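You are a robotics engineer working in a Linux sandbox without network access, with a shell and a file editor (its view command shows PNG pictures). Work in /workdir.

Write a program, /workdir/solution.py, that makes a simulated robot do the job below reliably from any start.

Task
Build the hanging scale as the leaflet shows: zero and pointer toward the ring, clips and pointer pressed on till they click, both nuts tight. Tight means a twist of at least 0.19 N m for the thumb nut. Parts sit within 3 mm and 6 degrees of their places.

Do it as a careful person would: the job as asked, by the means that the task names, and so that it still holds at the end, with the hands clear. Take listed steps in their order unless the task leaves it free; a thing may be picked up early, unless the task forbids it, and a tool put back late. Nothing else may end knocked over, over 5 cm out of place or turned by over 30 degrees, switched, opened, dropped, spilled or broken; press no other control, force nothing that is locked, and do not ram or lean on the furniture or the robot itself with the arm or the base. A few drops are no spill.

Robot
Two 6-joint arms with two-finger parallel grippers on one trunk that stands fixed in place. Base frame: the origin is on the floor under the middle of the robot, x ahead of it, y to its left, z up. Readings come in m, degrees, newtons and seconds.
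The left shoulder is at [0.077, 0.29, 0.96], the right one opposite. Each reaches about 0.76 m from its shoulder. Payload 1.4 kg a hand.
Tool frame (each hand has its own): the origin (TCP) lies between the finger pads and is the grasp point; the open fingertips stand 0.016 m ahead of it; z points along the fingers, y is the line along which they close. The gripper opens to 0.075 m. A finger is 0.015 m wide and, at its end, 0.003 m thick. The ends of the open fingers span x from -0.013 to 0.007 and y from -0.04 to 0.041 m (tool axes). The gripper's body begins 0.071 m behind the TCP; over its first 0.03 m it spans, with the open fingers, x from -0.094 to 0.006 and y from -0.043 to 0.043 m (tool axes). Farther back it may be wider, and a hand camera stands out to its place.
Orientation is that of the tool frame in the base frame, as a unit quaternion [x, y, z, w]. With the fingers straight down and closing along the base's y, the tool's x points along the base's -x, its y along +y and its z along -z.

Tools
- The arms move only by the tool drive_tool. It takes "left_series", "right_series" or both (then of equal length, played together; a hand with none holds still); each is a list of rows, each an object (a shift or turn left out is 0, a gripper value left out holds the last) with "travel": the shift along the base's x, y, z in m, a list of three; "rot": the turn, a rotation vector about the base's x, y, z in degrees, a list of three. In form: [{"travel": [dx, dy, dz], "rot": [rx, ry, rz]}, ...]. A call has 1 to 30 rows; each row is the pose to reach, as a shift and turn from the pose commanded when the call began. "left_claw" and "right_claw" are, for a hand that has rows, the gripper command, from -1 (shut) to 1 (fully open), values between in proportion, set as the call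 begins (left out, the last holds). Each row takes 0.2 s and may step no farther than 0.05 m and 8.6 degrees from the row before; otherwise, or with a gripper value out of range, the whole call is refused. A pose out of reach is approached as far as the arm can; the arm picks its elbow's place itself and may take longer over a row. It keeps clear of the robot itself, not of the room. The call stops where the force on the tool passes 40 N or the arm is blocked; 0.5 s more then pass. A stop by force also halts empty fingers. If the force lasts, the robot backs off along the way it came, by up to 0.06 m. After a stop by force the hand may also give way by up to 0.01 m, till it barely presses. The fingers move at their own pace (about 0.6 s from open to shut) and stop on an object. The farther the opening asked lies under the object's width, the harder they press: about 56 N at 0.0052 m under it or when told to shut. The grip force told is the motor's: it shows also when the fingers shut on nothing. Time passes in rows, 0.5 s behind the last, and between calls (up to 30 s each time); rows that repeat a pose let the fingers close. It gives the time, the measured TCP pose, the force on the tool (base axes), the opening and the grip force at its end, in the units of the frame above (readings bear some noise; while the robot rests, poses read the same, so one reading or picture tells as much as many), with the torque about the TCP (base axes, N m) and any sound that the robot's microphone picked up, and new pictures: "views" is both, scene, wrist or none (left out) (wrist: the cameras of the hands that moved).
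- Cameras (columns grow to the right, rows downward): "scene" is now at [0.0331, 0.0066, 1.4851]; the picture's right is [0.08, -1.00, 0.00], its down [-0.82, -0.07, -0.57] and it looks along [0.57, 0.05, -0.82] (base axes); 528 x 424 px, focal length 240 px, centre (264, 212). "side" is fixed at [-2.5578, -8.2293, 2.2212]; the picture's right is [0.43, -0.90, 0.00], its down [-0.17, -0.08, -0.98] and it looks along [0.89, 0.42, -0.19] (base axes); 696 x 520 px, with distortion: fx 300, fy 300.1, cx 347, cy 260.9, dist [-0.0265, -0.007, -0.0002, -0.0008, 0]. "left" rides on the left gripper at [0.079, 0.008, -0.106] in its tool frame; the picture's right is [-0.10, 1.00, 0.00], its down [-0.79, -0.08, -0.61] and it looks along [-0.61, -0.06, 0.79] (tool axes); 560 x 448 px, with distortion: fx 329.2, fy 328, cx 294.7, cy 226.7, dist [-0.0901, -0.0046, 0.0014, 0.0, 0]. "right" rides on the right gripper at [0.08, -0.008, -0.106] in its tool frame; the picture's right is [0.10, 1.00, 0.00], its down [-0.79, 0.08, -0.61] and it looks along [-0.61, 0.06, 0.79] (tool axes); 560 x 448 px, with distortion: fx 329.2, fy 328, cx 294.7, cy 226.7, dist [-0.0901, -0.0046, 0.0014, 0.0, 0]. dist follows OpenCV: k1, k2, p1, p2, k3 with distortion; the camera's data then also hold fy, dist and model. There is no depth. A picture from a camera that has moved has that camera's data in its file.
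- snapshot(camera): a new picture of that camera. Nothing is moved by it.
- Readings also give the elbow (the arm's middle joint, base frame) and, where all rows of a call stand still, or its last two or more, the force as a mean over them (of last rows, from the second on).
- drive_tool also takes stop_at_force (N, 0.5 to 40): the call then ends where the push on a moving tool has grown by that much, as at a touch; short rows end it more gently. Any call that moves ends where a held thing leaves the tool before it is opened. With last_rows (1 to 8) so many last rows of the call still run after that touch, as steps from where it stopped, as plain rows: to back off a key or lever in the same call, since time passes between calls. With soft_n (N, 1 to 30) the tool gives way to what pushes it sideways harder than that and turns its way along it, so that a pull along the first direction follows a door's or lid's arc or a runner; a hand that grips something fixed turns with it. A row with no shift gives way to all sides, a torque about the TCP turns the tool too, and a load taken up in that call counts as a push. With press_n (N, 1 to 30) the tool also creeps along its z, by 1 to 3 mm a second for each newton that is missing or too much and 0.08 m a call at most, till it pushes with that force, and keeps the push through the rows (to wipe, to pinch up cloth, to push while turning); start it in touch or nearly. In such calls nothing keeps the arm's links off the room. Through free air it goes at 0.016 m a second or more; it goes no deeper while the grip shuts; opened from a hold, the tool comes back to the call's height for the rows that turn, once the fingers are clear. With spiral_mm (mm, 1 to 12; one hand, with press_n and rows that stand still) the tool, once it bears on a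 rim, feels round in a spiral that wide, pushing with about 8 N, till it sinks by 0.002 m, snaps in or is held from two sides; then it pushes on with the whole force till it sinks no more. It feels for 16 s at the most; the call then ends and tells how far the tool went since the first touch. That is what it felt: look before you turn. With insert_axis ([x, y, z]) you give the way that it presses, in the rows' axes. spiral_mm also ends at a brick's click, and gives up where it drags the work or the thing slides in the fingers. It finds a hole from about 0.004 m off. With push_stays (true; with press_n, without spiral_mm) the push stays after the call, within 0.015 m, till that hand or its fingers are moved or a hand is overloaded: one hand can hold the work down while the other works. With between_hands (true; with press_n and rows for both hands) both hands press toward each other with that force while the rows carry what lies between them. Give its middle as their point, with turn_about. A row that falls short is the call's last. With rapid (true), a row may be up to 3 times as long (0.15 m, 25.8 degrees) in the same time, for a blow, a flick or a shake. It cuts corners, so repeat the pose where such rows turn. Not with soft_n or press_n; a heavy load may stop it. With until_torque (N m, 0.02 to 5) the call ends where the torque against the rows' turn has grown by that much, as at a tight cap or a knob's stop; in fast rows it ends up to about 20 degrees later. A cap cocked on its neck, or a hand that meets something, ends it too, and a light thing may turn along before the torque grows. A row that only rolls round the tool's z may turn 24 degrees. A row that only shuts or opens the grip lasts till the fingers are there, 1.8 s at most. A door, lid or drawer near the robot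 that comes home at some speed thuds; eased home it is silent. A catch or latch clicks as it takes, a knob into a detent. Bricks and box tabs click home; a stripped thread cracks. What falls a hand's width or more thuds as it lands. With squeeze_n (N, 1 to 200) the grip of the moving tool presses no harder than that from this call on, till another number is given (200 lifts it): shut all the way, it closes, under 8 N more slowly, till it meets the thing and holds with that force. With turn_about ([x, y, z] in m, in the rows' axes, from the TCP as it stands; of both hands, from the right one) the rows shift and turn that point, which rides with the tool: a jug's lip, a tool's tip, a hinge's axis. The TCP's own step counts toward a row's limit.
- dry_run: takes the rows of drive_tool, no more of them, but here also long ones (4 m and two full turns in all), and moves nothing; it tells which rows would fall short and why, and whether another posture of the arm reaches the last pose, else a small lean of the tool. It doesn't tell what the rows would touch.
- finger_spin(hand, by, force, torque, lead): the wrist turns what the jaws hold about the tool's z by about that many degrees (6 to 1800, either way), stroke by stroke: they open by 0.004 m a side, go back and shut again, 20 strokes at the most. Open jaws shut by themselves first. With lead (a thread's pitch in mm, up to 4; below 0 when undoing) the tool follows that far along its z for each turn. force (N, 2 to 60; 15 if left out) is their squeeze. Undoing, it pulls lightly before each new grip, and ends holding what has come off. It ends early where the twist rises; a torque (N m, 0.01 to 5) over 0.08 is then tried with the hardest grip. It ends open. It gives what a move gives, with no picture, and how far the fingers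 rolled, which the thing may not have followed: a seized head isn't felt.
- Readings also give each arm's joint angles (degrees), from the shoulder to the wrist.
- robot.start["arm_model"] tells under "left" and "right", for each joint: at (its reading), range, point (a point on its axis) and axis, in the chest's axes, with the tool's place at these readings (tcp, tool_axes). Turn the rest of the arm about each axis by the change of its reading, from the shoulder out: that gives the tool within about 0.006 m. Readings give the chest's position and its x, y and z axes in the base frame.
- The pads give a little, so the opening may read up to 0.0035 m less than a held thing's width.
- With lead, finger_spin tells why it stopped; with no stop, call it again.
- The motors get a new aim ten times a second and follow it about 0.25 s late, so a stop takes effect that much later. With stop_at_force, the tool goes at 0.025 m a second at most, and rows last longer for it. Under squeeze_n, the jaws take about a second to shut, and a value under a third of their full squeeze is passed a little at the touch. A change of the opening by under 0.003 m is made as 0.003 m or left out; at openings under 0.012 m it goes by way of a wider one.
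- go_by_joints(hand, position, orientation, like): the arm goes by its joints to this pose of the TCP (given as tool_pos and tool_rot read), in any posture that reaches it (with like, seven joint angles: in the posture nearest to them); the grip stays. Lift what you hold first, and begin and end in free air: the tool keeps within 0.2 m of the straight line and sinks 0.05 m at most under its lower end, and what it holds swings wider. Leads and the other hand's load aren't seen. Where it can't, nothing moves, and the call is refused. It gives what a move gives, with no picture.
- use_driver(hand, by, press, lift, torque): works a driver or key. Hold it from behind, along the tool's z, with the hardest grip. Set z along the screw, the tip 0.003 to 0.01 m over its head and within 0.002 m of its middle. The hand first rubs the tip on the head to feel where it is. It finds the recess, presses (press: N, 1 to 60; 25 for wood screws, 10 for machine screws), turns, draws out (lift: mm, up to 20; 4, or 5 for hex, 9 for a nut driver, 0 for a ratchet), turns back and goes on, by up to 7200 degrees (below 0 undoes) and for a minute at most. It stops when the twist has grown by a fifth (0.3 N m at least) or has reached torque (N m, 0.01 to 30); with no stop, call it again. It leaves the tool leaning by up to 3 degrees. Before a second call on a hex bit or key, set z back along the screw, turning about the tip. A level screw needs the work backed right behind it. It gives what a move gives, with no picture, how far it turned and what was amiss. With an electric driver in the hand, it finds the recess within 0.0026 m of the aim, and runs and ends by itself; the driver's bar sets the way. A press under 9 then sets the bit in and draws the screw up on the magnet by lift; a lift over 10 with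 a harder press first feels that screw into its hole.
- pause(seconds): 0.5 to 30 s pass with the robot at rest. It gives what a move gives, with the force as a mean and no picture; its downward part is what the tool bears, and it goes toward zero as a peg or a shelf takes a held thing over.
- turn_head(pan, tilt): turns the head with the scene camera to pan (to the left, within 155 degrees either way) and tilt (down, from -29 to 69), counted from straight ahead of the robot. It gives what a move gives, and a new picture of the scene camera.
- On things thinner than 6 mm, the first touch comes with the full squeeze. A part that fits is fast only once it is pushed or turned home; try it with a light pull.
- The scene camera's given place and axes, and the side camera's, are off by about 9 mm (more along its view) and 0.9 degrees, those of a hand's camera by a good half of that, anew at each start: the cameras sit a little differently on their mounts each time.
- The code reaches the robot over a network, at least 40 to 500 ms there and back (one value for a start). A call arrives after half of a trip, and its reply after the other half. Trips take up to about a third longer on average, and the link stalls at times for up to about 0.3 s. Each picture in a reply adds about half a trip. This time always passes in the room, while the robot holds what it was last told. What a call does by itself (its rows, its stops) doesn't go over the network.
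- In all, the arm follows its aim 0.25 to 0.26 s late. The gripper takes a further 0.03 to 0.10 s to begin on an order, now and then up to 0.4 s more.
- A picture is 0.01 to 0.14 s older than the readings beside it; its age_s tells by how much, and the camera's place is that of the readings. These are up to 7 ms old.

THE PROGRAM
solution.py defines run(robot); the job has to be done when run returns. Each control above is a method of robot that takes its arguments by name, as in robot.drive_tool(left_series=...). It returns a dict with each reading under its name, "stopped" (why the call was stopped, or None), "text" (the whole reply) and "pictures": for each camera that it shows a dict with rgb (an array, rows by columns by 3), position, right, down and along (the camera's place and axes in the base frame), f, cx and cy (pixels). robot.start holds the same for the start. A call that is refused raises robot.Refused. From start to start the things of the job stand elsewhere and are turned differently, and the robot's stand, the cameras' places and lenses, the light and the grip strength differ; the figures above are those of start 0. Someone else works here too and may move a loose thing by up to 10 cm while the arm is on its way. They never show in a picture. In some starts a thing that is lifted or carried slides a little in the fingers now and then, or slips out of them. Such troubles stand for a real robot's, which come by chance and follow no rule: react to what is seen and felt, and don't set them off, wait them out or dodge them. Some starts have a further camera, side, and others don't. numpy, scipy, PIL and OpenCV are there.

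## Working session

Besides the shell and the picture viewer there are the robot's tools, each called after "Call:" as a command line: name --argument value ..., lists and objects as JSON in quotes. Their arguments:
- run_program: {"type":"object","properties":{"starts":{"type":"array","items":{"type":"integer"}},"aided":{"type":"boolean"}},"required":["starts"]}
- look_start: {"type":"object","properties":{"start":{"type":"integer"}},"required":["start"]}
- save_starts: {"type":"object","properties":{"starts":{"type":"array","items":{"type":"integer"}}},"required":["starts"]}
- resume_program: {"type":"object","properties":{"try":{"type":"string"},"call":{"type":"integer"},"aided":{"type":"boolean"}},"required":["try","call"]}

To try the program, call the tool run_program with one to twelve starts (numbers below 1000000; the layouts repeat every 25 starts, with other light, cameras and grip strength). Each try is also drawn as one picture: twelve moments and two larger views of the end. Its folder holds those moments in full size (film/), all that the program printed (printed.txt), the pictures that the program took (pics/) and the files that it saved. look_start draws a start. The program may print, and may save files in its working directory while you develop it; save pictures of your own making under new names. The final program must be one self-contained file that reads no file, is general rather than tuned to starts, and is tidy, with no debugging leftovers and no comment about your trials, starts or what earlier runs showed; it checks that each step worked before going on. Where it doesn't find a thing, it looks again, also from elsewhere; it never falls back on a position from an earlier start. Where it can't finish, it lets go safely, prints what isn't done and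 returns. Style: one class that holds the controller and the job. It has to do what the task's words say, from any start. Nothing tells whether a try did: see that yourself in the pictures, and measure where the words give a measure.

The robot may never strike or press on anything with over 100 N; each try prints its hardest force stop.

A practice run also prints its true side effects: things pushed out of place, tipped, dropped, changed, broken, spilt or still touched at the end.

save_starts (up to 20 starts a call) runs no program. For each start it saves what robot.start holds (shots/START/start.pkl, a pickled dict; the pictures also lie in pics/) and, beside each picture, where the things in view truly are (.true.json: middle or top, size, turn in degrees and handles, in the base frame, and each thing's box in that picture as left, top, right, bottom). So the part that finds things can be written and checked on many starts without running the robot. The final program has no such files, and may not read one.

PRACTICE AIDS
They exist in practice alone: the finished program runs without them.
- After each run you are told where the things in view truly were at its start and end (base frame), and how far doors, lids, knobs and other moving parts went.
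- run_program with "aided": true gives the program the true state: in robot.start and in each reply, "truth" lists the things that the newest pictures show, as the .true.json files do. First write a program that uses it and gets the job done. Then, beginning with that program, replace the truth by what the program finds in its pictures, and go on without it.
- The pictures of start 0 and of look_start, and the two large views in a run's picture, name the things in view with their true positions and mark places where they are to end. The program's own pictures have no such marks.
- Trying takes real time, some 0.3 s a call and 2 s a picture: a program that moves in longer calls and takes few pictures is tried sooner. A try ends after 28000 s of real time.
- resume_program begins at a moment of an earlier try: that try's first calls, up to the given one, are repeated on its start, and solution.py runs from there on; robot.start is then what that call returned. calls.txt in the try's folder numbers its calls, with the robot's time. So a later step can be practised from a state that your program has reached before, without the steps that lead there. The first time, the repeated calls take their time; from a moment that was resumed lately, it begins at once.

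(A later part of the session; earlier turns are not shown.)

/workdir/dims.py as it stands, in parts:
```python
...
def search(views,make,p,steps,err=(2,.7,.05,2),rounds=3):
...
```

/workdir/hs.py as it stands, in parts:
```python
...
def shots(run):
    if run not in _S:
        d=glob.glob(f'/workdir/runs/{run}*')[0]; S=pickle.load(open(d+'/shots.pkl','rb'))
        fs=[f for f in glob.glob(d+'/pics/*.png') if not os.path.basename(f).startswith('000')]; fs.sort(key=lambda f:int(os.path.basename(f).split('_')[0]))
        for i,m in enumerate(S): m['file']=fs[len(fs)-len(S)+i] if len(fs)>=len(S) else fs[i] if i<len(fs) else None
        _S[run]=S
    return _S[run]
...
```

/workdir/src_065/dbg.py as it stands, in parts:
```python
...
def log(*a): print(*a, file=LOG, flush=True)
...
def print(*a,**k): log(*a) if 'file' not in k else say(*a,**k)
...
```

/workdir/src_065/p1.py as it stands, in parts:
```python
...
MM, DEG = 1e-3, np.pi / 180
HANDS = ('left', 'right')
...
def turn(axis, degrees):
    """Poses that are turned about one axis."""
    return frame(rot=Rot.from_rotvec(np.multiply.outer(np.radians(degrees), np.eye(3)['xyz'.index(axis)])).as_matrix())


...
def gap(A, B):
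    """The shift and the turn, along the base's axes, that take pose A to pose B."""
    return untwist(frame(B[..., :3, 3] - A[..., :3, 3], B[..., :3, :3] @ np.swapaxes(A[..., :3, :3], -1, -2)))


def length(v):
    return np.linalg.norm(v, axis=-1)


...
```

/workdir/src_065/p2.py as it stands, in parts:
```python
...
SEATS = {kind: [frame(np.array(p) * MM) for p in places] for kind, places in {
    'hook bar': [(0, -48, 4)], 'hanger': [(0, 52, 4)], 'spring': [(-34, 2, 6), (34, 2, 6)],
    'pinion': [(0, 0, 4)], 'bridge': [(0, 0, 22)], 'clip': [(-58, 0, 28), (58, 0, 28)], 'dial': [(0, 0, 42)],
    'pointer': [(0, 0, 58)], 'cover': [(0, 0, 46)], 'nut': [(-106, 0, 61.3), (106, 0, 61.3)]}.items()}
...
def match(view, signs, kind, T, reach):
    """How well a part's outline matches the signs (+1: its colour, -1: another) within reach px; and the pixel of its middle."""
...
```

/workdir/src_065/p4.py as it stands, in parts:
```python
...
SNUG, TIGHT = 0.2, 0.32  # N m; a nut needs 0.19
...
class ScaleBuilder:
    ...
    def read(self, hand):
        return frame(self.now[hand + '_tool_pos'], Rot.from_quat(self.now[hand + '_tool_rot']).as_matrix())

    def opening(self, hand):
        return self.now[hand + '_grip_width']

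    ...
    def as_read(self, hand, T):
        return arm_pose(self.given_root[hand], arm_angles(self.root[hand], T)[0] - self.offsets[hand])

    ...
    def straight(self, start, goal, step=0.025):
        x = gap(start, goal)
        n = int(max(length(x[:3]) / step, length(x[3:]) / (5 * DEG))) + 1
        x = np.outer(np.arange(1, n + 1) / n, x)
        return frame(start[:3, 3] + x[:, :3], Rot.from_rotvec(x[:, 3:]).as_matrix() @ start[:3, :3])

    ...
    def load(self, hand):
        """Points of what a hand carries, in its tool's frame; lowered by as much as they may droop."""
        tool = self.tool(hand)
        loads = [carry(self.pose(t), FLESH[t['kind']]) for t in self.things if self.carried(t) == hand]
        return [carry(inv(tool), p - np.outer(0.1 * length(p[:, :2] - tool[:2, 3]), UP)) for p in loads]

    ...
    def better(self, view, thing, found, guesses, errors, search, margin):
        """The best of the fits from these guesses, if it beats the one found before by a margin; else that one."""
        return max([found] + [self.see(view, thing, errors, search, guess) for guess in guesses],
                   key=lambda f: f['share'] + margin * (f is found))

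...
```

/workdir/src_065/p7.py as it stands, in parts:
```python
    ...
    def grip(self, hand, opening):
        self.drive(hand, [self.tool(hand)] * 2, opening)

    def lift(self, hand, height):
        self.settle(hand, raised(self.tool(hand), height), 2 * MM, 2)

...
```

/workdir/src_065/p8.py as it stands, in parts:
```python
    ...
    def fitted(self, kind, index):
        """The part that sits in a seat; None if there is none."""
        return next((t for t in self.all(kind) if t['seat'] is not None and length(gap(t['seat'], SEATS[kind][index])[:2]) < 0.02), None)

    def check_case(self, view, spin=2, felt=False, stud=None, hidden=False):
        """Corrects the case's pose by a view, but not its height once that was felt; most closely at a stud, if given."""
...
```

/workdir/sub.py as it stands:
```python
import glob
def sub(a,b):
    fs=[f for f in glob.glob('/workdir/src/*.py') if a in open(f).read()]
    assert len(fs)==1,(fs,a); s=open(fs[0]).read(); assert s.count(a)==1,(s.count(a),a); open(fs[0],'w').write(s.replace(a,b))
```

```bash
cd /workdir; ls -d runs/036*; grep -v "see #" runs/036*/log.txt | cut -c1-210 | head -50; cat > tq.py <<'EOF'
# nut angle relative to the case over the last strokes
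import sys,glob,re,pickle,numpy as np
for r in sys.argv[1:]:
  for d in sorted(glob.glob(f'/workdir/runs/{r}*')):
    S=pickle.load(open(d+'/shots.pkl','rb')); L=open(d+'/log.txt').read()
    for m in re.finditer(r'> tighten (\d) \[call (\d+)\](.*?)RELEASE nut #(\d+)',L,re.S):
        C=[(int(c[1]),c[2],re.search(r'stopped in row (\d+)',c[3])) for c in re.finditer(r"call (\d+) drive_tool \{'until_torque': ([\d.]+)\}(.*)",m[3])]
        k=next((i for i,c in enumerate(C) if c[2]),None)
        if k is None: continue
        def rel(n,after):
            for s in ([s for s in S if s['n']>n][:1] if after else [s for s in S if s['n']<n][-1:]):
                cov=[t for t in s['truth'] or [] if t['name']=='glazed cover']; N=[t for t in s['truth'] or [] if t['name']=='thumb nut' and t['centre'][2]>.8]
                if cov and N:
                    t=min(N,key=lambda t:np.linalg.norm(np.array(t['centre'])-s['camera'][:3,3])); return t['yaw']-cov[0]['yaw'],cov[0]['yaw']
        out=[]
        for n,T,st in C[k:k+7]:
            a,b=rel(n,0),rel(n,1)
            out.append('%s%s:%s'%('S' if T=='0.2' else 't',st[1] if st else '-', '%d/%d'%((a[0]-b[0]+90)%360-90,(a[1]-b[1]+180)%360-180) if a and b else '?'))
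        print(d[-3:],m[1],len(C),' '.join(out))
EOF
python tq.py 063 064 065
```

```text
runs/036_start0
  grip w 36.0
  grip w 24.3
K start [(0.496, 0.112, 0.813, 51.0), (0.393, 0.087, 0.773, -166.0)] 0.01
  STOP 960 drive_tool stopped in row 12 (left hand): the torque grew by the amount asked; the commanded pose is now the measured one
  call 960 drive_tool {'until_torque': 0.05} l [496.3 112.3 834.5] F [ 2.3 -1.   0.9] w 24.3 55.5 stopped in row 12 (left hand): the torque grew by the amount asked; the commanded pose is now the measured one
K 0.05 tool -15.6 0.03 [2.3, -1.0, 0.9] stopped in row 12 (left hand):  [(0.496, 0.112, 0.812, 35.0), (0.393, 0.087, 0.773, -166.0)]
  STOP 962 drive_tool stopped in row 6 (left hand): the torque grew by the amount asked; the commanded pose is now the measured one
  call 962 drive_tool {'until_torque': 0.1} l [496.2 112.5 834.2] F [-10.2   6.6  -0.2] w 24.3 55.8 stopped in row 6 (left hand): the torque grew by the amount asked; the commanded pose is now the measured one
K 0.1 tool -22.5 -0.1 [-10.2, 6.6, -0.2] stopped in row 6 (left hand):   [(0.496, 0.112, 0.812, 28.0), (0.393, 0.087, 0.773, -166.0)]
  STOP 964 drive_tool stopped in row 4 (left hand): the torque grew by the amount asked; the commanded pose is now the measured one
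  call 964 drive_tool {'until_torque': 0.15} l [496.4 112.8 834.3] F [-0.5 -0.4 -0.1] w 24.3 55.7 stopped in row 4 (left hand): the torque grew by the amount asked; the commanded pose is now the measured one
K 0.15 tool -25.4 0.02 [-0.5, -0.4, -0.1] stopped in row 4 (left hand):   [(0.496, 0.112, 0.812, 26.0), (0.393, 0.087, 0.773, -166.0)]
  STOP 966 drive_tool stopped in row 4 (left hand): the torque grew by the amount asked; the commanded pose is now the measured one
  call 966 drive_tool {'until_torque': 0.2} l [496.2 112.5 834.2] F [-2.2  2.  -0.3] w 24.3 56.4 stopped in row 4 (left hand): the torque grew by the amount asked; the commanded pose is now the measured one
K 0.2 tool -28.9 0.0 [-2.2, 2.0, -0.3] stopped in row 4 (left hand):   [(0.496, 0.112, 0.812, 23.0), (0.393, 0.087, 0.773, -166.0)]
  STOP 968 drive_tool stopped in row 4 (left hand): the torque grew by the amount asked; the commanded pose is now the measured one
  call 968 drive_tool {'until_torque': 0.25} l [496.3 112.6 834.2] F [-4.2  2.8 -0.6] w 24.3 55.4 stopped in row 4 (left hand): the torque grew by the amount asked; the commanded pose is now the measured one
K 0.25 tool -31.6 -0.05 [-4.2, 2.8, -0.6] stopped in row 4 (left hand):   [(0.496, 0.112, 0.812, 20.0), (0.393, 0.087, 0.773, -166.0)]
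  STOP 970 drive_tool stopped in row 4 (left hand): the torque grew by the amount asked; the commanded pose is now the measured one
  call 970 drive_tool {'until_torque': 0.3} l [496.1 112.2 834.3] F [-0.4 -0.2  0.2] w 24.3 56.0 stopped in row 4 (left hand): the torque grew by the amount asked; the commanded pose is now the measured one
K 0.3 tool -34.0 0.02 [-0.4, -0.2, 0.2] stopped in row 4 (left hand):   [(0.496, 0.112, 0.812, 18.0), (0.393, 0.087, 0.773, -166.0)]
  STOP 972 drive_tool stopped in row 8 (left hand): the torque grew by the amount asked; the commanded pose is now the measured one
  call 972 drive_tool {'until_torque': 0.4} l [496.1 111.8 834.1] F [-1.5  0.8  0.4] w 24.3 55.9 stopped in row 8 (left hand): the torque grew by the amount asked; the commanded pose is now the measured one
K 0.4 tool -41.7 -0.05 [-1.5, 0.8, 0.4] stopped in row 8 (left hand):   [(0.496, 0.111, 0.812, 11.0), (0.393, 0.087, 0.773, -167.0)]
  STOP 974 drive_tool stopped in row 8 (left hand): the torque grew by the amount asked; the commanded pose is now the measured one
  call 974 drive_tool {'until_torque': 0.5} l [495.8 110.2 834.1] F [-0.4  1.1  0.5] w 24.3 55.5 stopped in row 8 (left hand): the torque grew by the amount asked; the commanded pose is now the measured one
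K 0.5 tool -47.8 -0.01 [-0.4, 1.1, 0.5] stopped in row 8 (left hand):   [(0.495, 0.109, 0.812, 5.0), (0.391, 0.087, 0.773, -168.0)]
  call 976 drive_tool {'until_torque': 0.7} l [493.8 105.9 833.9] F [ 7.1 -7.5 -0.6] w 24.5 56.2 
K 0.7 tool -90.5 0.5 [7.1, -7.5, -0.6]   [(0.492, 0.102, 0.812, -9.0), (0.386, 0.092, 0.773, -175.0)]
137 0 20 S3:15/0 t-:1/0
137 1 22 S3:16/0 t-:0/1 S2:-3/0 t-:2/0
138 0 20 S5:30/3 t10:8/3
138 1 20 S4:18/1 t10:8/1
139 0 24 S10:69/1 t-:2/2 S2:-4/1 t-:4/1 S2:-5/6 t10:5/0
139 1 20 S3:18/0 t4:3/-1
140 0 20 S6:34/1 t-:6/2
140 1 20 S3:13/0 t7:1/0
141 0 20 S4:26/0 t8:5/1
141 1 61 S3:3/0 t-:7/0 S2:5/0 t4:1/0
143 0 22 S3:13/0 t-:3/2 S2:-4/5 t-:3/1
143 1 20 S4:26/0 t3:1/0
145 0 20 S5:27/2 t7:4/2
145 1 20 S3:8/0 t6:1/0
146 0 27 S9:58/0 t6:4/1
146 1 22 S3:18/0 t-:4/2 S2:7/0 t3:0/0
149 0 50 S6:35/0 t4:2/0
149 1 20 S3:13/1 t-:1/0
150 0 20 S6:34/0 t9:4/2
150 1 20 S5:27/0 t8:5/2
151 0 38 S4:20/0 t-:8/3
151 1 20 S4:19/0 t8:5/1
153 0 20 S5:28/2 t8:5/2
153 1 22 S3:16/0 t-:3/1 S2:2/0 t3:1/0
154 0 26 S5:24/2 t-:1/2 S2:-1/3 t-:3/1 S3:-2/8 t-:2/2 S3:-5/9
154 1 20 S3:9/0 t9:4/-1
157 0 20 S4:26/0 t4:4/0
157 1 58 S3:9/0 t6:0/1
158 0 38 S4:25/0 t10:7/4
158 1 20 S3:8/2 t10:5/0
160 0 20 S4:25/0 t7:5/1
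160 1 20 S5:29/0 t6:6/1
161 0 38 S3:9/1 t10:3/2
161 1 22 S3:13/0 t-:2/1 S2:0/1 t3:0/0
167 0 20 S3:15/1 t8:1/1
167 1 20 S3:12/1 t8:2/0
169 0 22 S9:56/0 t-:5/3 S3:0/10 t5:2/1
169 1 20 S2:7/0 t4:0/0
172 0 22 S3:14/0 t-:1/1 S2:-4/0 t-:4/0
172 1 20 S5:33/0 t9:5/3
163 0 38 S3:10/0 t9:1/1
163 1 20 S3:13/0 t10:1/0
164 0 22 S3:13/1 t-:4/2 S3:-3/8 t7:1/3
164 1 20 S4:23/0 t3:0/0
168 0 20 S3:8/1 t9:3/1
168 1 20 S4:25/0 t10:12/1
170 0 19 S16:118/0 t10:8/2
170 1 20 S5:27/0 t7:5/1
171 0 34 S3:13/0 t-:1/1 S3:-2/0 t-:2/0 S3:-5/0 t-:4/2 S3:0/0
171 1 20 S5:30/1 t6:4/1
173 0 20 S6:37/0 t7:3/0
173 1 20 S4:22/0 t4:1/1
177 0 20 S5:29/0 t3:0/1
177 1 39 S4:12/2 t10:11/1
```

```bash
cd /workdir; cat > e.py <<'EOF'
from sub import sub
sub('''SNUG, TIGHT = 0.2, 0.32  # N m; a nut needs 0.19
''','''TWISTS = (0.2, 0.32, 0.26, 0.21)  # N m that end a fast stroke, then slow ones; the fingers may slip sooner. A nut needs 0.19
''')
sub('''        """Runs a nut down its stud stroke by stroke till it is snug, then slowly turns it tight."""
        nut, seat, snug, tight = self.fitted('nut', index), SEATS['nut'][index], False, False
''','''        """Runs a nut down its stud stroke by stroke till it is snug, then slowly turns it tight."""
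        nut, seat, snug, tight = self.fitted('nut', index), SEATS['nut'][index], 0, False
''')
sub("until_torque=TIGHT if snug else SNUG)","until_torque=TWISTS[snug])")
sub("if snug and (resisted or self.now[hand + '_wrist_torque'][2] > TIGHT):","if snug and resisted:")
sub("            snug = resisted\n","            snug = (snug + 1) % len(TWISTS) if snug or resisted else 0\n")
sub('''        goals = np.array([self.read(hand), *self.as_read(hand, np.array(path))])
''','''        goals = [self.read(hand)]
        for goal in self.as_read(hand, np.array(path)):
            x = gap(goals[-1], goal)
            goals.extend([goal] if length(x[:3]) < 0.049 and length(x[3:]) < 8.5 * DEG else self.straight(goals[-1], goal))
''')
sub("steps = gap(goals[i - 1], goals[i:i + 30])","steps = gap(goals[i - 1], np.array(goals[i:i + 30]))")
sub('''        for thing in [t for t in self.things if t['hand']]:
            hand, kind = thing['hand'], thing['kind']
            stuck''','''        for hand in HANDS:
            if self.now[hand + '_finger_force'] > 10 and not any(t['hand'] == hand for t in self.things):  # it grips a fitted part
                self.grip(hand, self.opening(hand) + 0.016)
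                self.lift(hand, 0.04)
        for thing in [t for t in self.things if t['hand']]:
            hand, kind = thing['hand'], thing['kind']
            stuck''')
EOF
python e.py; cat nl.py | head -12; python nl.py 065_start162 590 729 150 | grep -v "see #\|  call" | head -70
```

```text
# nl.py RUN from to : nut log in brief
import sys,re
L=open(f'/workdir/runs/{sys.argv[1]}/log.txt').read().split('\n'); a,b=map(int,sys.argv[2:4]); n=0
for l in L:
    m=re.search(r'(?:\[call |#|call |STOP )(\d+)',l)
    if m: n=int(m[1])
    if a<=n<=b and not l.startswith('  see') and not l.startswith('> route'):
        l=re.sub(r'\s+',' ',l); l=re.sub(r"drive_tool \{'(\w+)': ([\d.]+)\}",r'\1 \2',l); l=re.sub(r'(offset #\d+ \[ ?\S+ \S+ \S+) \S+ \S+ \S+ ?\]',r'\1]',l); print(l[:int(sys.argv[4]) if sys.argv[4:] else 120])
 offset #590 [-0.1 -1.1 10.4] true [ 0.7 -0.4 9. 0. 1. ]
 call 594 press_n 4 r [395.6 85.4 815.2] F [-4.5 -5.1 5.6] w 14.8 49.5 
 offset #595 [-2.3 -1.9 -0.3] true [-1.5 -0.2 -1. 0. 3. ]
< insert None
 note 596 heard: snap
 bear 596 [ -0. -0. -10.] moved [-0.2 -0.9 -1.1 -0. 0.2 0. ] F [ 1.1 -1.1 5.6] heard: snap
 grip w 32.8
RELEASE pointer #599 est [-1.1 0.6 -0.3] true [-0.2 0.1 -1. 0. 0. ]
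< fit_part None
CHECKPOINT insert ('pointer', 0) 599 t=1015
> draw_back [call 599]
> fit_part cover 0 [call 599]
<route 8.2 left 18 tilt 30 from [726.9 403.2 741.4] h22.8 t0.5 to [450.2 588.3 740.6] h-30.0 t0.0 cpu 0.4
<route 8.2 left 18 tilt 30 from [726.9 403.2 741.4] h22.8 t0.5 to [450.2 588.3 740.6] h-30.0 t0.0 cpu 0.4
> take cover [call 599]
 lower left -1.8 Fz 2.3
 grip w 23.6
< take True
> put cover [call 611]
 lower left -0.2 Fz 1.3
 grip w 41.6
<route 1.8 left 27 tilt 8 from [449.7 589.3 742.5] h-30.3 t0.9 to None cpu 0.0
> take cover [call 621]
 lower left -1.0 Fz 9.7
 grip w 23.8
< take True
> cap cover [call 633]
 offset #636 [-7.7 34.3 60.9] true [-5.8 35. 60. 0. 2. ]
 offset #639 [-1.3 0.3 40.1] true [ 0. 0. 40. -1. 3.]
 offset #642 [-1.2 -0.8 32.] true [-0.5 -0.9 31. -1. 3. ]
 call 646 press_n 4 l [491.3 122.7 811.7] F [ 0. -0.6 0.7] w 23.8 50.1 
 offset #647 [-0.8 1.2 13.5] true [ 0.5 0.9 13. -11. 2. ]
 lower left 0.1 Fz 1.5
 offset #652 [ 2.6 1.8 1.] true [ 4.5 -0.3 1. -11. 1. ]
 grip w 41.6
> seek cover [call 661]
add cover [391.8 87.4 799.8] h-158.1 t0.5 #663
RELEASE cover #663 est None true [ 5. 0.3 0. -11. 0. ]
Trying again: the cover is not in its place.
> empty_hands [call 663]
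> seek_case [call 663]
> draw_back [call 665]
> fit_part cover 0 [call 665]
<route inf left 0 tilt 8 from [391.7 87.3 784.8] h-158.1 t0.5 to None cpu 0.0
<route inf left 0 tilt 8 from [391.7 87.3 784.8] h-158.1 t0.5 to None cpu 0.0
<route inf left 0 tilt 8 from [391.7 87.3 784.8] h-158.1 t0.5 to None cpu 0.0
> draw_near cover [call 665]
> seek cover [call 665]
add cover [391.8 87.1 799.2] h-158.2 t1.2 #667
<route inf left 0 tilt 8 from [391.8 86.8 784.2] h-158.2 t1.2 to None cpu 0.0
<route inf left 0 tilt 8 from [391.8 86.8 784.2] h-158.2 t1.2 to None cpu 0.0
> draw_near cover [call 667]
> seek cover [call 667]
add cover [391.3 86.2 799.3] h-158.3 t1.1 #669
<route inf left 0 tilt 8 from [391.3 85.9 784.3] h-158.3 t1.1 to None cpu 0.0
<route inf left 0 tilt 8 from [391.3 85.9 784.3] h-158.3 t1.1 to None cpu 0.0
> draw_near cover [call 669]
> seek cover [call 669]
add cover [391. 85.3 798.9] h-158.5 t1.3 #671
<route inf left 0 tilt 8 from [391. 84.9 784. ] h-158.5 t1.3 to None cpu 0.0
<route inf left 0 tilt 8 from [391. 84.9 784. ] h-158.5 t1.3 to None cpu 0.0
> draw_near cover [call 671]
> seek cover [call 671]
add cover [390.9 85.2 798.9] h-158.6 t1.1 #673
<route inf left 0 tilt 8 from [390.9 84.9 783.9] h-158.6 t1.1 to None cpu 0.0
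<route inf left 0 tilt 8 from [390.9 84.9 783.9] h-158.6 t1.1 to None cpu 0.0
> draw_near cover [call 673]
> seek cover [call 673]
add cover [391.2 85.3 798.5] h-158.5 t1.2 #675
<route inf left 0 tilt 8 from [391.2 85. 783.5] h-158.5 t1.2 to None cpu 0.0
```

```bash
cd /workdir; export OMP_NUM_THREADS=1 OPENBLAS_NUM_THREADS=1; cat > tr.py <<'EOF'
# tr.py RUN from to name... : truth per shot
import pickle,glob,sys,numpy as np
S=pickle.load(open(glob.glob(f'/workdir/runs/{sys.argv[1]}*')[0]+'/shots.pkl','rb'))
for m in S:
    if int(sys.argv[2])<=m['n']<=int(sys.argv[3]):
        print(m['n'],m['tag'],(m['hand'] or 'h')[0],' | '.join('%s %s y%d t%d'%(t['name'].split()[-1],np.rint(np.array(t['centre'])*1e3).astype(int).tolist(),t['yaw'],t['tilt']) for t in m['truth'] or [] if any(k in t['name'] for k in sys.argv[4:])))
EOF
python tr.py 065_start162 636 663 cover dial; python nl.py 065_start162 640 653 0 >/dev/null; awk '/see #64[27]|see #652/' runs/065_start162/log.txt | cut -c1-120; python ov.py 065_start162 3 420 642 647 652
```

```text
636 cap l dial [394, 88, 787] y-149 t0 | cover [416, 60, 861] y31 t2
639 cap l dial [394, 88, 787] y-149 t0 | cover [393, 87, 841] y30 t3
642 cap l dial [394, 88, 787] y-149 t0 | cover [393, 88, 832] y30 t3
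647 cap l dial [394, 88, 787] y-149 t0 | cover [393, 86, 814] y20 t2
652 cap l dial [394, 88, 787] y-149 t0 | cover [389, 85, 802] y20 t1
655 cap l dial [393, 91, 787] y-147 t0 | cover [389, 87, 801] y22 t0
657 cap l dial [393, 91, 787] y-147 t0 | cover [389, 87, 801] y22 t0
659 cap l dial [393, 91, 787] y-147 t0 | cover [389, 87, 801] y22 t0
661 cap l dial [393, 91, 787] y-147 t0 | cover [389, 87, 801] y22 t0
663 seek l dial [393, 91, 787] y-147 t0 | cover [389, 87, 801] y22 t0
  see #642 l cover 0.77 458 [-0.2 -0.2 -0.3 -0.4 -0.4  0. ]
  see #642 l cover 0.21 101 [-0.1 -0.3  3.6 -1.9  1.   0.2]
  see #642 l cover 0.26 201 [-0.6 -0.5 -3.1  0.4 -2.1  0.2]
  see #642 l cover 0.15 66 [ 0.2  0.   7.2 -2.3  3.  -0.2]
  see #642 l cover 0.19 135 [ 0.5  0.3 -5.6  1.6 -2.1  0.1]
  see #642 l case 0.59 275 [ 0.6 -1.3 -0.6  0.1 -0.  -0. ]
  see #642 l case 0.69 275 [-0.5 -1.3 -0.2 -0.1 -0.2  5.4]
  see #642 l case 0.73 290 [-0.5 -1.  -0.4 -0.1 -0.1 -5.7]
  see #642 l case 0.67 268 [-0.5 -1.4 -0.2 -0.1 -0.3 10.3]
  see #642 l case 0.73 292 [-0.5 -0.9 -0.5 -0.1 -0.1 -9.9]
  see #647 l cover 0.78 456 [-0.3 -0.2  0.2  0.1  0.1 -0.1]
  see #647 l cover 0.22 105 [-0.2 -0.3  4.  -0.9  1.7 -0.1]
  see #647 l cover 0.25 201 [-0.8 -0.1 -2.4  0.2 -1.7 -0. ]
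  see #647 l cover 0.15 68 [ 0.   0.1  7.  -1.   3.3 -0.2]
  see #647 l cover 0.18 124 [ 1.   0.4 -5.9  0.5 -2.3 -0. ]
  see #647 l case 0.84 290 [-0.5 -0.4  0.2 -0.4  0.   0. ]
  see #652 l cover 0.77 470 [ 0.3  0.   0.8 -0.5  0.2  0.1]
  see #652 l cover 0.81 486 [ 0.1 -0.4  1.3 -0.1  0.5  0.1]
  see #652 l cover 0.24 195 [-0.1 -0.1 -1.5 -0.1 -1.3  0.2]
  see #652 l cover 0.19 83 [-0.9 -0.5  6.9 -1.5  2.4  0.2]
  see #652 l cover 0.09 43 [ 0.7 -0.2 -7.2  1.1 -3.8  0.2]
  see #652 l case 0.87 113 [ 1.5  1.1  0.1 -0.1 -0.1  0. ]
```

View /workdir/v/a.png

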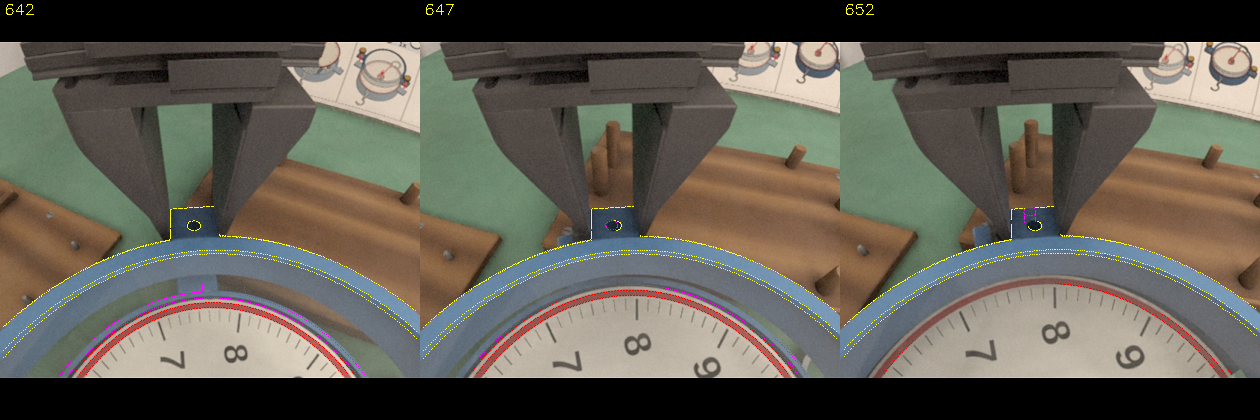

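```bash
cd /workdir; cat o1.txt o2.txt | cut -c1-110; echo; python - <<'EOF'
import re,glob
for d in sorted(glob.glob('/workdir/runs/065*')):
    L=open(d+'/log.txt').read(); by={}
    for m in re.finditer(r'see #(\d+) \w case ([\d.]+) (\d+) \[(.*?)\]',L): by.setdefault(int(m[1]),[]).append((float(m[2]),int(m[3]),float(m[4].split()[-1])))
    out=[]
    for n,F in by.items():
        for k in (1,2):
            G=F[k:k+4]
            if len(G)==4 and n>80 and max(F[:k])[0]<.64 and (k==1)==(F[0][0]>=.55) and max(G)[0]>max(F[:k])[0]+.09 and len(F)<=k+6 and len(F)!=6+(k==1)*99+99: out.append((n,max(F[:k]),max(G)))
    print(d[-3:],out[:6])
EOF
```

```text
139 1171 tighten [] 0.54 224 7 -> 0.55 229 3
145 681 insert ['dial'] 0.41 73 0 -> 0.48 115 4
145 911 tighten [] 0.60 312 5 -> 0.72 371 1
152 672 cap ['cover'] 0.38 82 9 -> 0.64 122 -1
152 679 cap ['cover'] 0.49 90 10 -> 0.67 121 0
152 683 cap ['cover'] 0.52 436 9 -> 0.61 563 -1
152 689 cap ['cover'] 0.59 200 9 -> 0.71 241 -1
152 692 cap ['cover'] 0.58 155 10 -> 0.70 184 0
152 699 cap ['cover'] 0.52 92 9 -> 0.72 146 -1
152 702 cap [] 0.49 162 11 -> 0.60 197 1
152 704 cap [] 0.61 366 10 -> 0.83 509 1
152 706 cap [] 0.56 339 12 -> 0.67 421 1
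152 708 cap [] 0.57 354 11 -> 0.67 437 1
138 1068 tighten [] 0.62 498 4 -> 0.68 553 1
143 549 insert ['dial'] 0.48 103 -5 -> 0.15 38 -1
143 552 insert ['dial'] 0.39 103 -5 -> 0.18 31 -10
143 556 insert ['dial'] 0.45 103 -5 -> 0.22 55 -1
143 560 insert ['dial'] 0.48 107 -5 -> 0.18 30 -15
143 564 insert ['dial'] 0.44 103 -5 -> 0.15 44 -1
143 571 insert ['dial'] 0.51 105 -5 -> 0.21 48 -2
143 575 insert ['dial'] 0.44 118 -5 -> 0.16 43 0
143 577 insert ['dial'] 0.40 108 -5 -> 0.15 39 0
143 586 insert ['dial'] 0.41 106 -5 -> 0.29 79 0
143 590 insert ['dial'] 0.42 106 -5 -> 0.17 46 0
143 594 insert ['dial'] 0.43 110 -5 -> 0.16 50 -1
143 598 insert ['dial'] 0.43 103 -6 -> 0.14 34 -1
143 603 insert ['dial'] 0.40 121 -5 -> 0.16 32 -11
143 606 insert ['dial'] 0.45 108 -6 -> 0.20 52 -3
143 610 insert ['dial'] 0.50 106 -7 -> 0.19 47 -4
143 614 insert ['dial'] 0.48 112 -7 -> 0.15 43 -2
143 618 insert ['dial'] 0.46 95 -7 -> 0.16 38 -3
143 620 insert ['dial'] 0.49 105 -7 -> 0.20 45 -4
143 625 insert ['dial'] 0.46 116 -7 -> 0.14 34 -2
143 627 insert ['dial'] 0.44 109 -7 -> 0.15 44 -2
143 632 insert ['dial'] 0.49 109 -7 -> 0.18 45 -4
143 636 insert ['dial'] 0.38 98 -7 -> 0.16 35 -12
143 640 insert ['dial'] 0.46 103 -8 -> 0.27 58 -10
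143 644 insert ['dial'] 0.45 108 -8 -> 0.19 32 -18
143 648 insert ['dial'] 0.39 102 -8 -> 0.17 26 -18
143 653 insert ['dial'] 0.38 104 -8 -> 0.16 46 -4
143 657 insert ['dial'] 0.46 109 -9 -> 0.19 50 -6
143 661 insert ['dial'] 0.40 95 -9 -> 0.26 48 -19
143 665 insert ['dial'] 0.46 103 -10 -> 0.17 42 -7
143 669 insert ['dial'] 0.39 94 -9 -> 0.23 45 -20
143 673 insert ['dial'] 0.49 96 -10 -> 0.18 40 -7
143 678 insert ['dial'] 0.40 107 -11 -> 0.15 28 -21
143 680 insert ['dial'] 0.38 108 -10 -> 0.21 57 -15
143 685 insert ['dial'] 0.39 88 -11 -> 0.18 29 -21
143 689 insert ['dial'] 0.43 112 -11 -> 0.16 31 -17
143 693 insert ['dial'] 0.41 98 -13 -> 0.15 42 -3
143 695 insert ['dial'] 0.38 96 -13 -> 0.14 38 -9
143 697 insert ['dial'] 0.37 109 -13 -> 0.14 28 -23
143 700 insert ['dial'] 0.38 94 -14 -> 0.18 37 -17
143 704 insert ['dial'] 0.39 101 -14 -> 0.15 40 -10
143 708 insert ['dial'] 0.37 87 -15 -> 0.14 28 -19

162 [(642, (0.59, 275, -0.0), (0.73, 292, -9.9)), (657, (0.53, 258, -1.3), (0.7, 364, 12.2))]
163 []
164 [(986, (0.56, 213, 0.1), (0.77, 299, -8.6))]
165 []
166 []
168 []
170 []
171 []
173 []
177 []
181 []
184 []
```

```bash
cd /workdir; cat > e.py <<'EOF'
from sub import sub
sub('''    def check_case(self, view, spin=2, felt=False, stud=None, hidden=False):''','''    def check_case(self, view, spin=2, felt=False, stud=None):''')
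sub("(0.05, 0.05) if felt or hidden else (2, 0.5)","(0.05, 0.05) if felt else (2, 0.5)")
sub('''        if found['share'] < 0.64 and not hidden:
            found = self.better(view, self.case, found, found['T'] @ turn('z', [5, -5, 10, -10]), (3, rise, lean, 3), 8, 0.09)
''','''        if found['share'] < 0.64 and spin > 1:
            turned = self.better(view, self.case, found, found['T'] @ turn('z', [5, -5, 10, -10]), (3, rise, lean, 3), 8, 0.08)
            found = turned if turned['count'] > 1.16 * found['count'] else found
''')
sub("thing['felt'], seat if kind == 'nut' else None, hidden) and not hidden","thing['felt'] or hidden, seat if kind == 'nut' else None) and not hidden")
EOF
python e.py; python nl.py 065_start165 88 148 170 | head -60; python tr.py 065_start165 98 148 case; awk '/see #1(0[0-9]|[1-4][0-9]) . case/' runs/065_start165/log.txt | cut -c1-90 | awk '{c[$2]++; if(c[$2]<=2) print}' | head -40
```

```text
add hanger [ 543.5 -446.9 747.3] h-8.7 t0.3 #89
> seek spring [call 89]
add spring [ 435.4 -105.1 746.3] h170.0 t0.2 #91
> seek nut [call 91]
add nut [ 491.2 -127.7 754.5] h-59.0 t89.9 #93
<route 1.1 right 246 tilt 30 from [628.2 -49. 759.1] h-90.1 t0.0 to None cpu 0.0
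> take case [call 93]
 lower left 2.6 Fz 1.4
 grip w 3.8
< take True
> put case [call 106]
 STOP 107 drive_tool stopped in row 5 (right hand): the held thing left the tool; the commanded pose is now the measured one
 note 107 stopped in row 5 (right hand): the held thing left the tool; the commanded pose is now the measured one
Trying again: the arm met something on its way, or lost its load.
> empty_hands [call 108]
 call 109 stop_at_force 25 r [ 579.9 -124.4 945.1] F [-5.6 -3.9 -2.6] w 0.0 40.6 
 grip w 18.1
> seek case [call 111]
> seek_case [call 111]
> seek_case [call 113]
> move_case [call 115]
> work_spot [call 115]
<spot [ 450.2 -275.7 741.1] h-60.0 t0.0
<route 1.7 right 260 tilt 28 from [609.4 -56.9 773.9] h-87.9 t10.2 to None cpu 0.0
> take case [call 115]
 lower left -1.5 Fz 0.4
 grip w 4.2
< take True
> put case [call 125]
 STOP 126 drive_tool stopped in row 5 (right hand): the held thing left the tool; the commanded pose is now the measured one
 note 126 stopped in row 5 (right hand): the held thing left the tool; the commanded pose is now the measured one
Trying again: the arm met something on its way, or lost its load.
> empty_hands [call 127]
 call 128 stop_at_force 25 r [ 596.2 -178.4 960.3] F [-8.8 -3. -3.2] w 0.0 40.3 
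 grip w 18.1
> seek case [call 130]
> seek_case [call 130]
Traceback (most recent call last):
 File "solution.py", line 2410, in _persist
 try: ScaleBuilder.persist(s,step,*a)
 ~~~~~~~~~~~~~~~~~~~~^^^^^^^^^^^
 File "solution.py", line 2277, in persist
 self.empty_hands()
 ~~~~~~~~~~~~~~~~^^
 File "solution.py", line 2380, in f
 r=getattr(ScaleBuilder,name)(s,*a,**k)
 File "solution.py", line 2263, in empty_hands
 self.seek(thing)
 ~~~~~~~~~^^^^^^^
 File "solution.py", line 2380, in f
 r=getattr(ScaleBuilder,name)(s,*a,**k)
 File "solution.py", line 1613, in seek
 return self.seek_case()
 ~~~~~~~~~~~~~~^^
 File "solution.py", line 2380, in f
 r=getattr(ScaleBuilder,name)(s,*a,**k)
 File "solution.py", line 1634, in seek_case
 raise RuntimeError('the case is lost from sight')
RuntimeError: the case is lost from sight

99 take r case [625, -50, 791] y-90 t0
106 take r case [612, -55, 814] y-89 t3
113 seek_case r case [612, -60, 805] y-88 t10
115 seek_case r case [612, -60, 805] y-88 t10
117 take r case [612, -60, 805] y-88 t10
119 take r case [612, -60, 805] y-88 t10
125 take r case [609, -63, 833] y-88 t11
132 seek_case r case [597, -79, 814] y-78 t17
134 seek_case r case [597, -79, 814] y-78 t17
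136 seek_case r case [597, -79, 814] y-78 t17
138 seek_case r case [597, -79, 814] y-78 t17
140 seek_case r case [597, -79, 814] y-78 t17
142 seek_case r case [597, -79, 814] y-78 t17
144 seek_case r case [597, -79, 814] y-78 t17
147 empty_hands r case [597, -79, 814] y-78 t17
  see #106 r case 0.48 365 [ 0.4 -0.8  0.7  0.  -0.  -0.1]
  see #106 r case 0.55 416 [ 1.1 -1.1  0.5  0.  -0.  -0. ]
  see #113 r case 0.77 596 [-14.5  -3.8  14.8   0.   10.7   1.5]
  see #113 r case 0.27 218 [-10.3  -0.3   6.    0.4   5.2   5.6]
  see #115 r case 0.77 573 [-0.2 -0.5  0.  -0.1  0.   0.1]
  see #115 r case 0.77 577 [-0.3 -0.5  0.  -0.1  0.1  0.1]
  see #117 r case 0.57 526 [-0.3 -4.7 -1.4 -0.1 -0.3 -0.4]
  see #119 r case 0.6 468 [-1.4  0.9  0.4  0.   0.1  0.3]
  see #125 r case 0.52 336 [ 0.1 -0.9  0.3 -0.   0.  -0.4]
  see #125 r case 0.7 420 [ 1.4 -2.1  0.1  0.  -0.   0.7]
  see #132 r case 0.13 117 [-9.9 27.2  3.8  1.3 -1.1  2.9]
  see #132 r case 0.1 100 [-19.5  26.7  -8.2   7.    0.   12.4]
  see #134 r case 0.18 139 [12.6 -7.5 28.8 -3.8 -2.5  2. ]
  see #134 r case 0.22 144 [11.  -9.9 28.8 -3.5 -2.2  7.1]
  see #136 r case 0.17 96 [-16.5  22.7  20.2   4.6  -0.    4. ]
  see #136 r case 0.17 104 [-16.6   2.7  24.2   3.7   1.1   7. ]
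  see #138 r case 0.13 103 [-12.2  24.7  10.7   1.8  -0.5   1.7]
  see #138 r case 0.13 99 [-0.5 27.9 32.4  3.9 -3.3  7.7]
  see #140 r case 0.11 94 [ 1.3 14.3  6.4  1.2 -1.1  3. ]
  see #140 r case 0.13 109 [10.6  4.4  7.7  1.4 -2.3  8.7]
  see #142 r case 0.22 226 [ 9.6 -6.9  8.6 -4.7 -3.3  2.2]
  see #142 r case 0.25 240 [10.  -7.8  8.  -4.3 -3.7  7.4]
  see #144 r case 0.15 138 [-1.7 27.4 24.8  6.9 -2.7  3.3]
  see #144 r case 0.16 143 [-9.1 22.4 28.8  4.4 -1.4  8. ]
```

View /workdir/runs/065_start165/film.png

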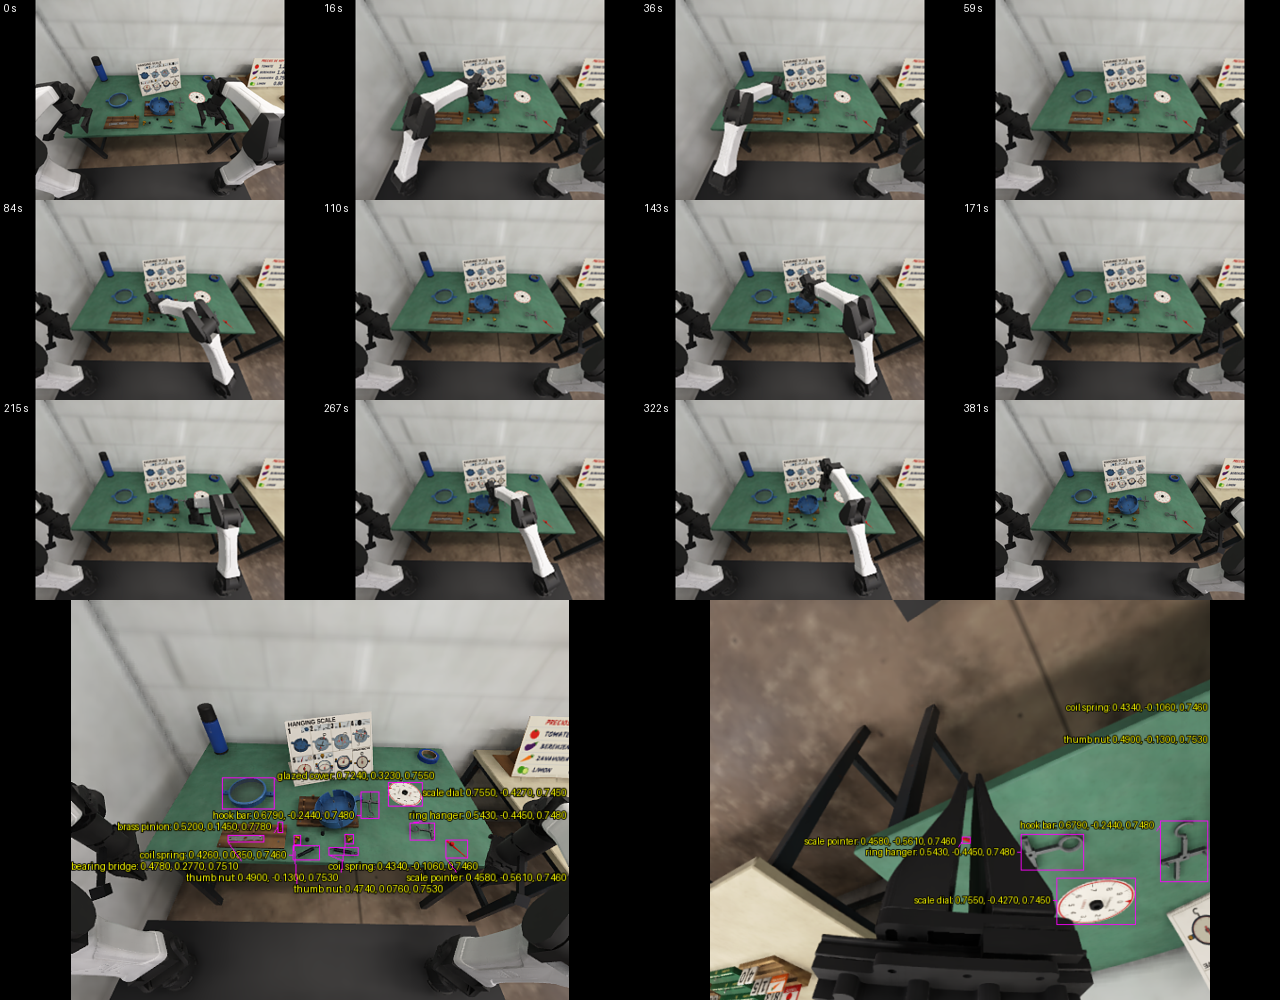

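```bash
cd /workdir; python - <<'EOF'
import re,glob,numpy as np,pickle
rows=[]
for d in sorted(glob.glob('/workdir/runs/056*')+glob.glob('/workdir/runs/06[345]*')):
    L=open(d+'/log.txt').read()
    F=[float(m[1]) for m in re.finditer(r'\] w [\d.]+ ([\d.]+)',L) if float(m[1])>20]
    ev=[]; kind=''
    for l in L.split('\n'):
        m=re.match(r'> (take|put|insert|cap|gauge|straighten) (\w+)',l)
        if m: kind=m[1]+':'+m[2]
        m=re.match(r'  STOP (\d+) .*row (\d+).*left the tool',l)
        if m: ev.append(kind+'@'+m[2])
    S=pickle.load(open(d+'/shots.pkl','rb'))
    tl=[t['tilt'] for m in S if any(k=='case' and h for k,T,h,se in m['poses']) for t in m['truth'] or [] if t['name']=='scale case']
    g=re.search(r'<route \S+ (\w+) (\d+) tilt (\d+).*\n> take case',L)
    rows.append((round(np.median(F)) if F else 0,d[-12:-9]+'_'+d[-3:],g and g.groups(),tl[:4],ev))
for r in sorted(rows): print(*r)
EOF
sed -n '/^def make_grasps/,$p' src/p3.py; grep -n "^TIP\|^DOWN\|^BULK" src/*.py
```

```text
40 065_165 ('right', '246', '30') [3, 11] ['put:case@5', 'put:case@5']
50 056_134 ('right', '246', '30') [3, 1] []
50 063_137 ('right', '246', '30') [3, 2] ['insert:spring@5']
50 064_159 ('right', '246', '30') [4, 1] []
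50 065_162 ('left', '149', '23') [3, 0] []
50 065_184 ('left', '149', '23') [3, 0] ['take:hanger@2', 'put:hanger@1', 'take:hanger@1', 'take:hanger@1', 'take:hanger@1']
51 063_148 ('left', '148', '15') [1, 2] []
51 063_151 ('right', '181', '23') [3, 1] []
51 065_173 ('left', '148', '15') [3, 1] []
52 056_129 ('right', '245', '23') [3, 0] []
52 056_133 ('left', '149', '23') [3, 1] ['take:hook@1', 'put:nut@8']
52 063_141 ('right', '246', '30') [3, 1] []
52 064_154 ('right', '245', '23') [3, 1] []
52 064_158 ('left', '149', '23') [3, 1] []
52 065_166 ('right', '246', '30') [3, 1] []
53 063_140 ('right', '246', '30') [3, 1] ['take:hook@1']
54 056_132 ('right', '166', '37') [2, 2] ['take:bridge@1']
54 064_157 ('right', '247', '38') [3, 22] []
55 056_130 ('right', '166', '37') [3, 2] []
55 063_138 ('left', '229', '30') [2, 1] ['take:nut@1']
55 063_145 ('right', '182', '30') [2, 1] []
55 065_163 ('left', '229', '30') [3, 1] ['take:clip@1']
55 065_170 ('left', '213', '30') [3, 2] []
56 056_128 ('right', '183', '38') [4, 1] []
56 056_142 ('left', '169', '0') [3, 3] ['insert:hanger@3', 'take:nut@1']
56 063_150 ('left', '163', '15') [2, 0] []
56 064_153 ('right', '166', '37') [3, 2] []
56 064_167 ('left', '169', '0') [2, 1] ['take:bridge@2', 'take:dial@1', 'take:nut@1']
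57 056_144 ('right', '183', '38') [2, 1] []
57 056_147 ('left', '163', '15') [2, 1] []
57 063_139 ('right', '167', '45') [2, 1] []
57 063_143 ('left', '147', '8') [2, 2] ['insert:dial@30']
57 063_146 ('left', '149', '23') [3, 0] []
57 064_169 ('left', '214', '37') [2, 1] ['take:cover@1']
57 064_172 ('left', '163', '15') [3, 1] ['take:cover@2']
57 065_164 ('right', '167', '45') [2, 0] []
57 065_168 ('left', '147', '8') [2, 1] []
57 065_171 ('left', '149', '23') [3, 1] []
58 056_131 ('left', '192', '22') [3, 1] []
58 056_135 ('left', '163', '15') [2, 1] []
58 056_136 ('right', '246', '30') [3, 1] []
58 064_156 ('left', '213', '30') [3, 1] ['insert:hanger@6']
58 064_160 ('left', '162', '7') [3, 1] []
58 064_161 ('right', '181', '23') [2, 2] []
58 065_181 ('left', '213', '30') [3, 1] ['insert:nut@15']
60 063_149 ('left', '149', '22') [3, 1] ['take:spring@2', 'cap:cover@6']
60 064_152 ('left', '193', '30') [3, 1] []
60 065_177 ('right', '246', '30') [3, 26] []
def make_grasps(kind):
    """The tool poses, in a part's frame, that pinch it without touching it elsewhere; with their widths and costs."""
    pitches = np.arange(-180, 180, 7.5) if kind in ROUND else np.r_[-37.5:46:7.5, 50]
    place = frame((0.5, 0, 0))
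    own = height_map([(SHAPES[kind], place)], 0)
    tools, widths, costs = [], [], []
    for x, y, z, line, width, depth, cost in PINCHES[kind]:
        for way in (-90,) if kind in ROUND else (-90, 90):
            G = frame(np.array((x, y, z)) * MM) @ turn('z', line + way) @ turn('y', -pitches) @ DOWN @ frame(UP * depth * MM - TIP)
            if kind not in ROUND:
                sunk = (z - depth) * MM - (G @ (0.0067, 0, 0.016, 1))[:, 2].clip(max=(G @ (-0.004, 0, 0.016, 1))[:, 2])
                G[:, 2, 3] += np.maximum(sunk, 0) * (z < 10)
            if kind == 'case':
                G = G @ frame((0.004, 0, 0))
            for spare, shift in () if kind in ROUND else ((8, 0),) if kind == 'case' else ((4, -1.5), (4, 1.5), (11, 0)):
                along = frame(turn('z', line + way)[:3, 0] * shift * MM)
                G = G[clearance(own, place @ along @ G, gripper_points((width + spare) * MM)) > 0.3 * MM]
            tools.append(G)
            widths += [width * MM] * len(G)
            hidden = (inv(G)[:, 0, 3] < -0.012) & (kind != 'case') & ((kind != 'cover') | (G[:, 2, 2] < -0.95))  # by the fingers
            costs += list(cost + 2.5 * hidden)
    return dict(tool=np.vstack(tools), width=np.array(widths), cost=np.array(costs, float))

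src/p2.py:51:BULKY = ('board', 'dial', 'cover')  # these seldom show whole in a close view
src/p3.py:6:BULK = np.array([(x, k * y, z) for x, y, z in ((105, 23, -115), (-97, 47, -54), (-95, 60, -200), (0, 40, 16)) for k in (1, -1)]) * MM
src/p3.py:7:TIP = np.array([0.0013, 0, 0.016])
src/p3.py:9:DOWN = turn('y', 180)
```

```bash
cd /workdir; export OMP_NUM_THREADS=1 OPENBLAS_NUM_THREADS=1; grep -H -o " w 0\.[0-9] [0-9.]*" runs/06[345]*/log.txt | awk -F'[/ ]' '{if(!s[$2]++) print $2,$NF}' | tr '\n' ';'; echo; python tr.py 065_start177 60 260 case | grep "take\|put" | head; python tr.py 064_start157 60 260 case | grep "take\|put" | head -8; python ov.py 065_start165 3 420 99:case 106:case 125:case
```

```text
063_start137 38.3;063_start138 41.9;063_start140 40.1;063_start143 40.4;063_start149 40.4;064_start156 44.3;064_start167 43.6;064_start169 44.0;064_start172 42.4;065_start163 42.1;065_start165 40.6;065_start184 37.9;
79 take r case [575, 0, 791] y-90 t0
81 take r case [575, 0, 791] y-90 t0
87 take r case [575, 0, 791] y-90 t0
89 put r case [575, 0, 791] y-90 t0
95 put r case [575, 0, 791] y-90 t0
106 take l case [575, 0, 791] y-90 t0
109 take l case [575, 0, 791] y-90 t0
115 take l case [575, 0, 791] y-90 t0
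117 put l case [575, 0, 791] y-90 t0
125 put l case [575, 0, 791] y-90 t0
79 take r case [625, 0, 791] y-90 t0
81 take r case [625, 0, 791] y-90 t0
88 take r case [625, 0, 791] y-90 t0
90 put r case [625, 0, 791] y-90 t0
96 put r case [625, 0, 791] y-90 t0
111 take r case [625, 0, 791] y-90 t0
114 take r case [625, 0, 791] y-90 t0
121 take r case [612, -6, 813] y-89 t3
```

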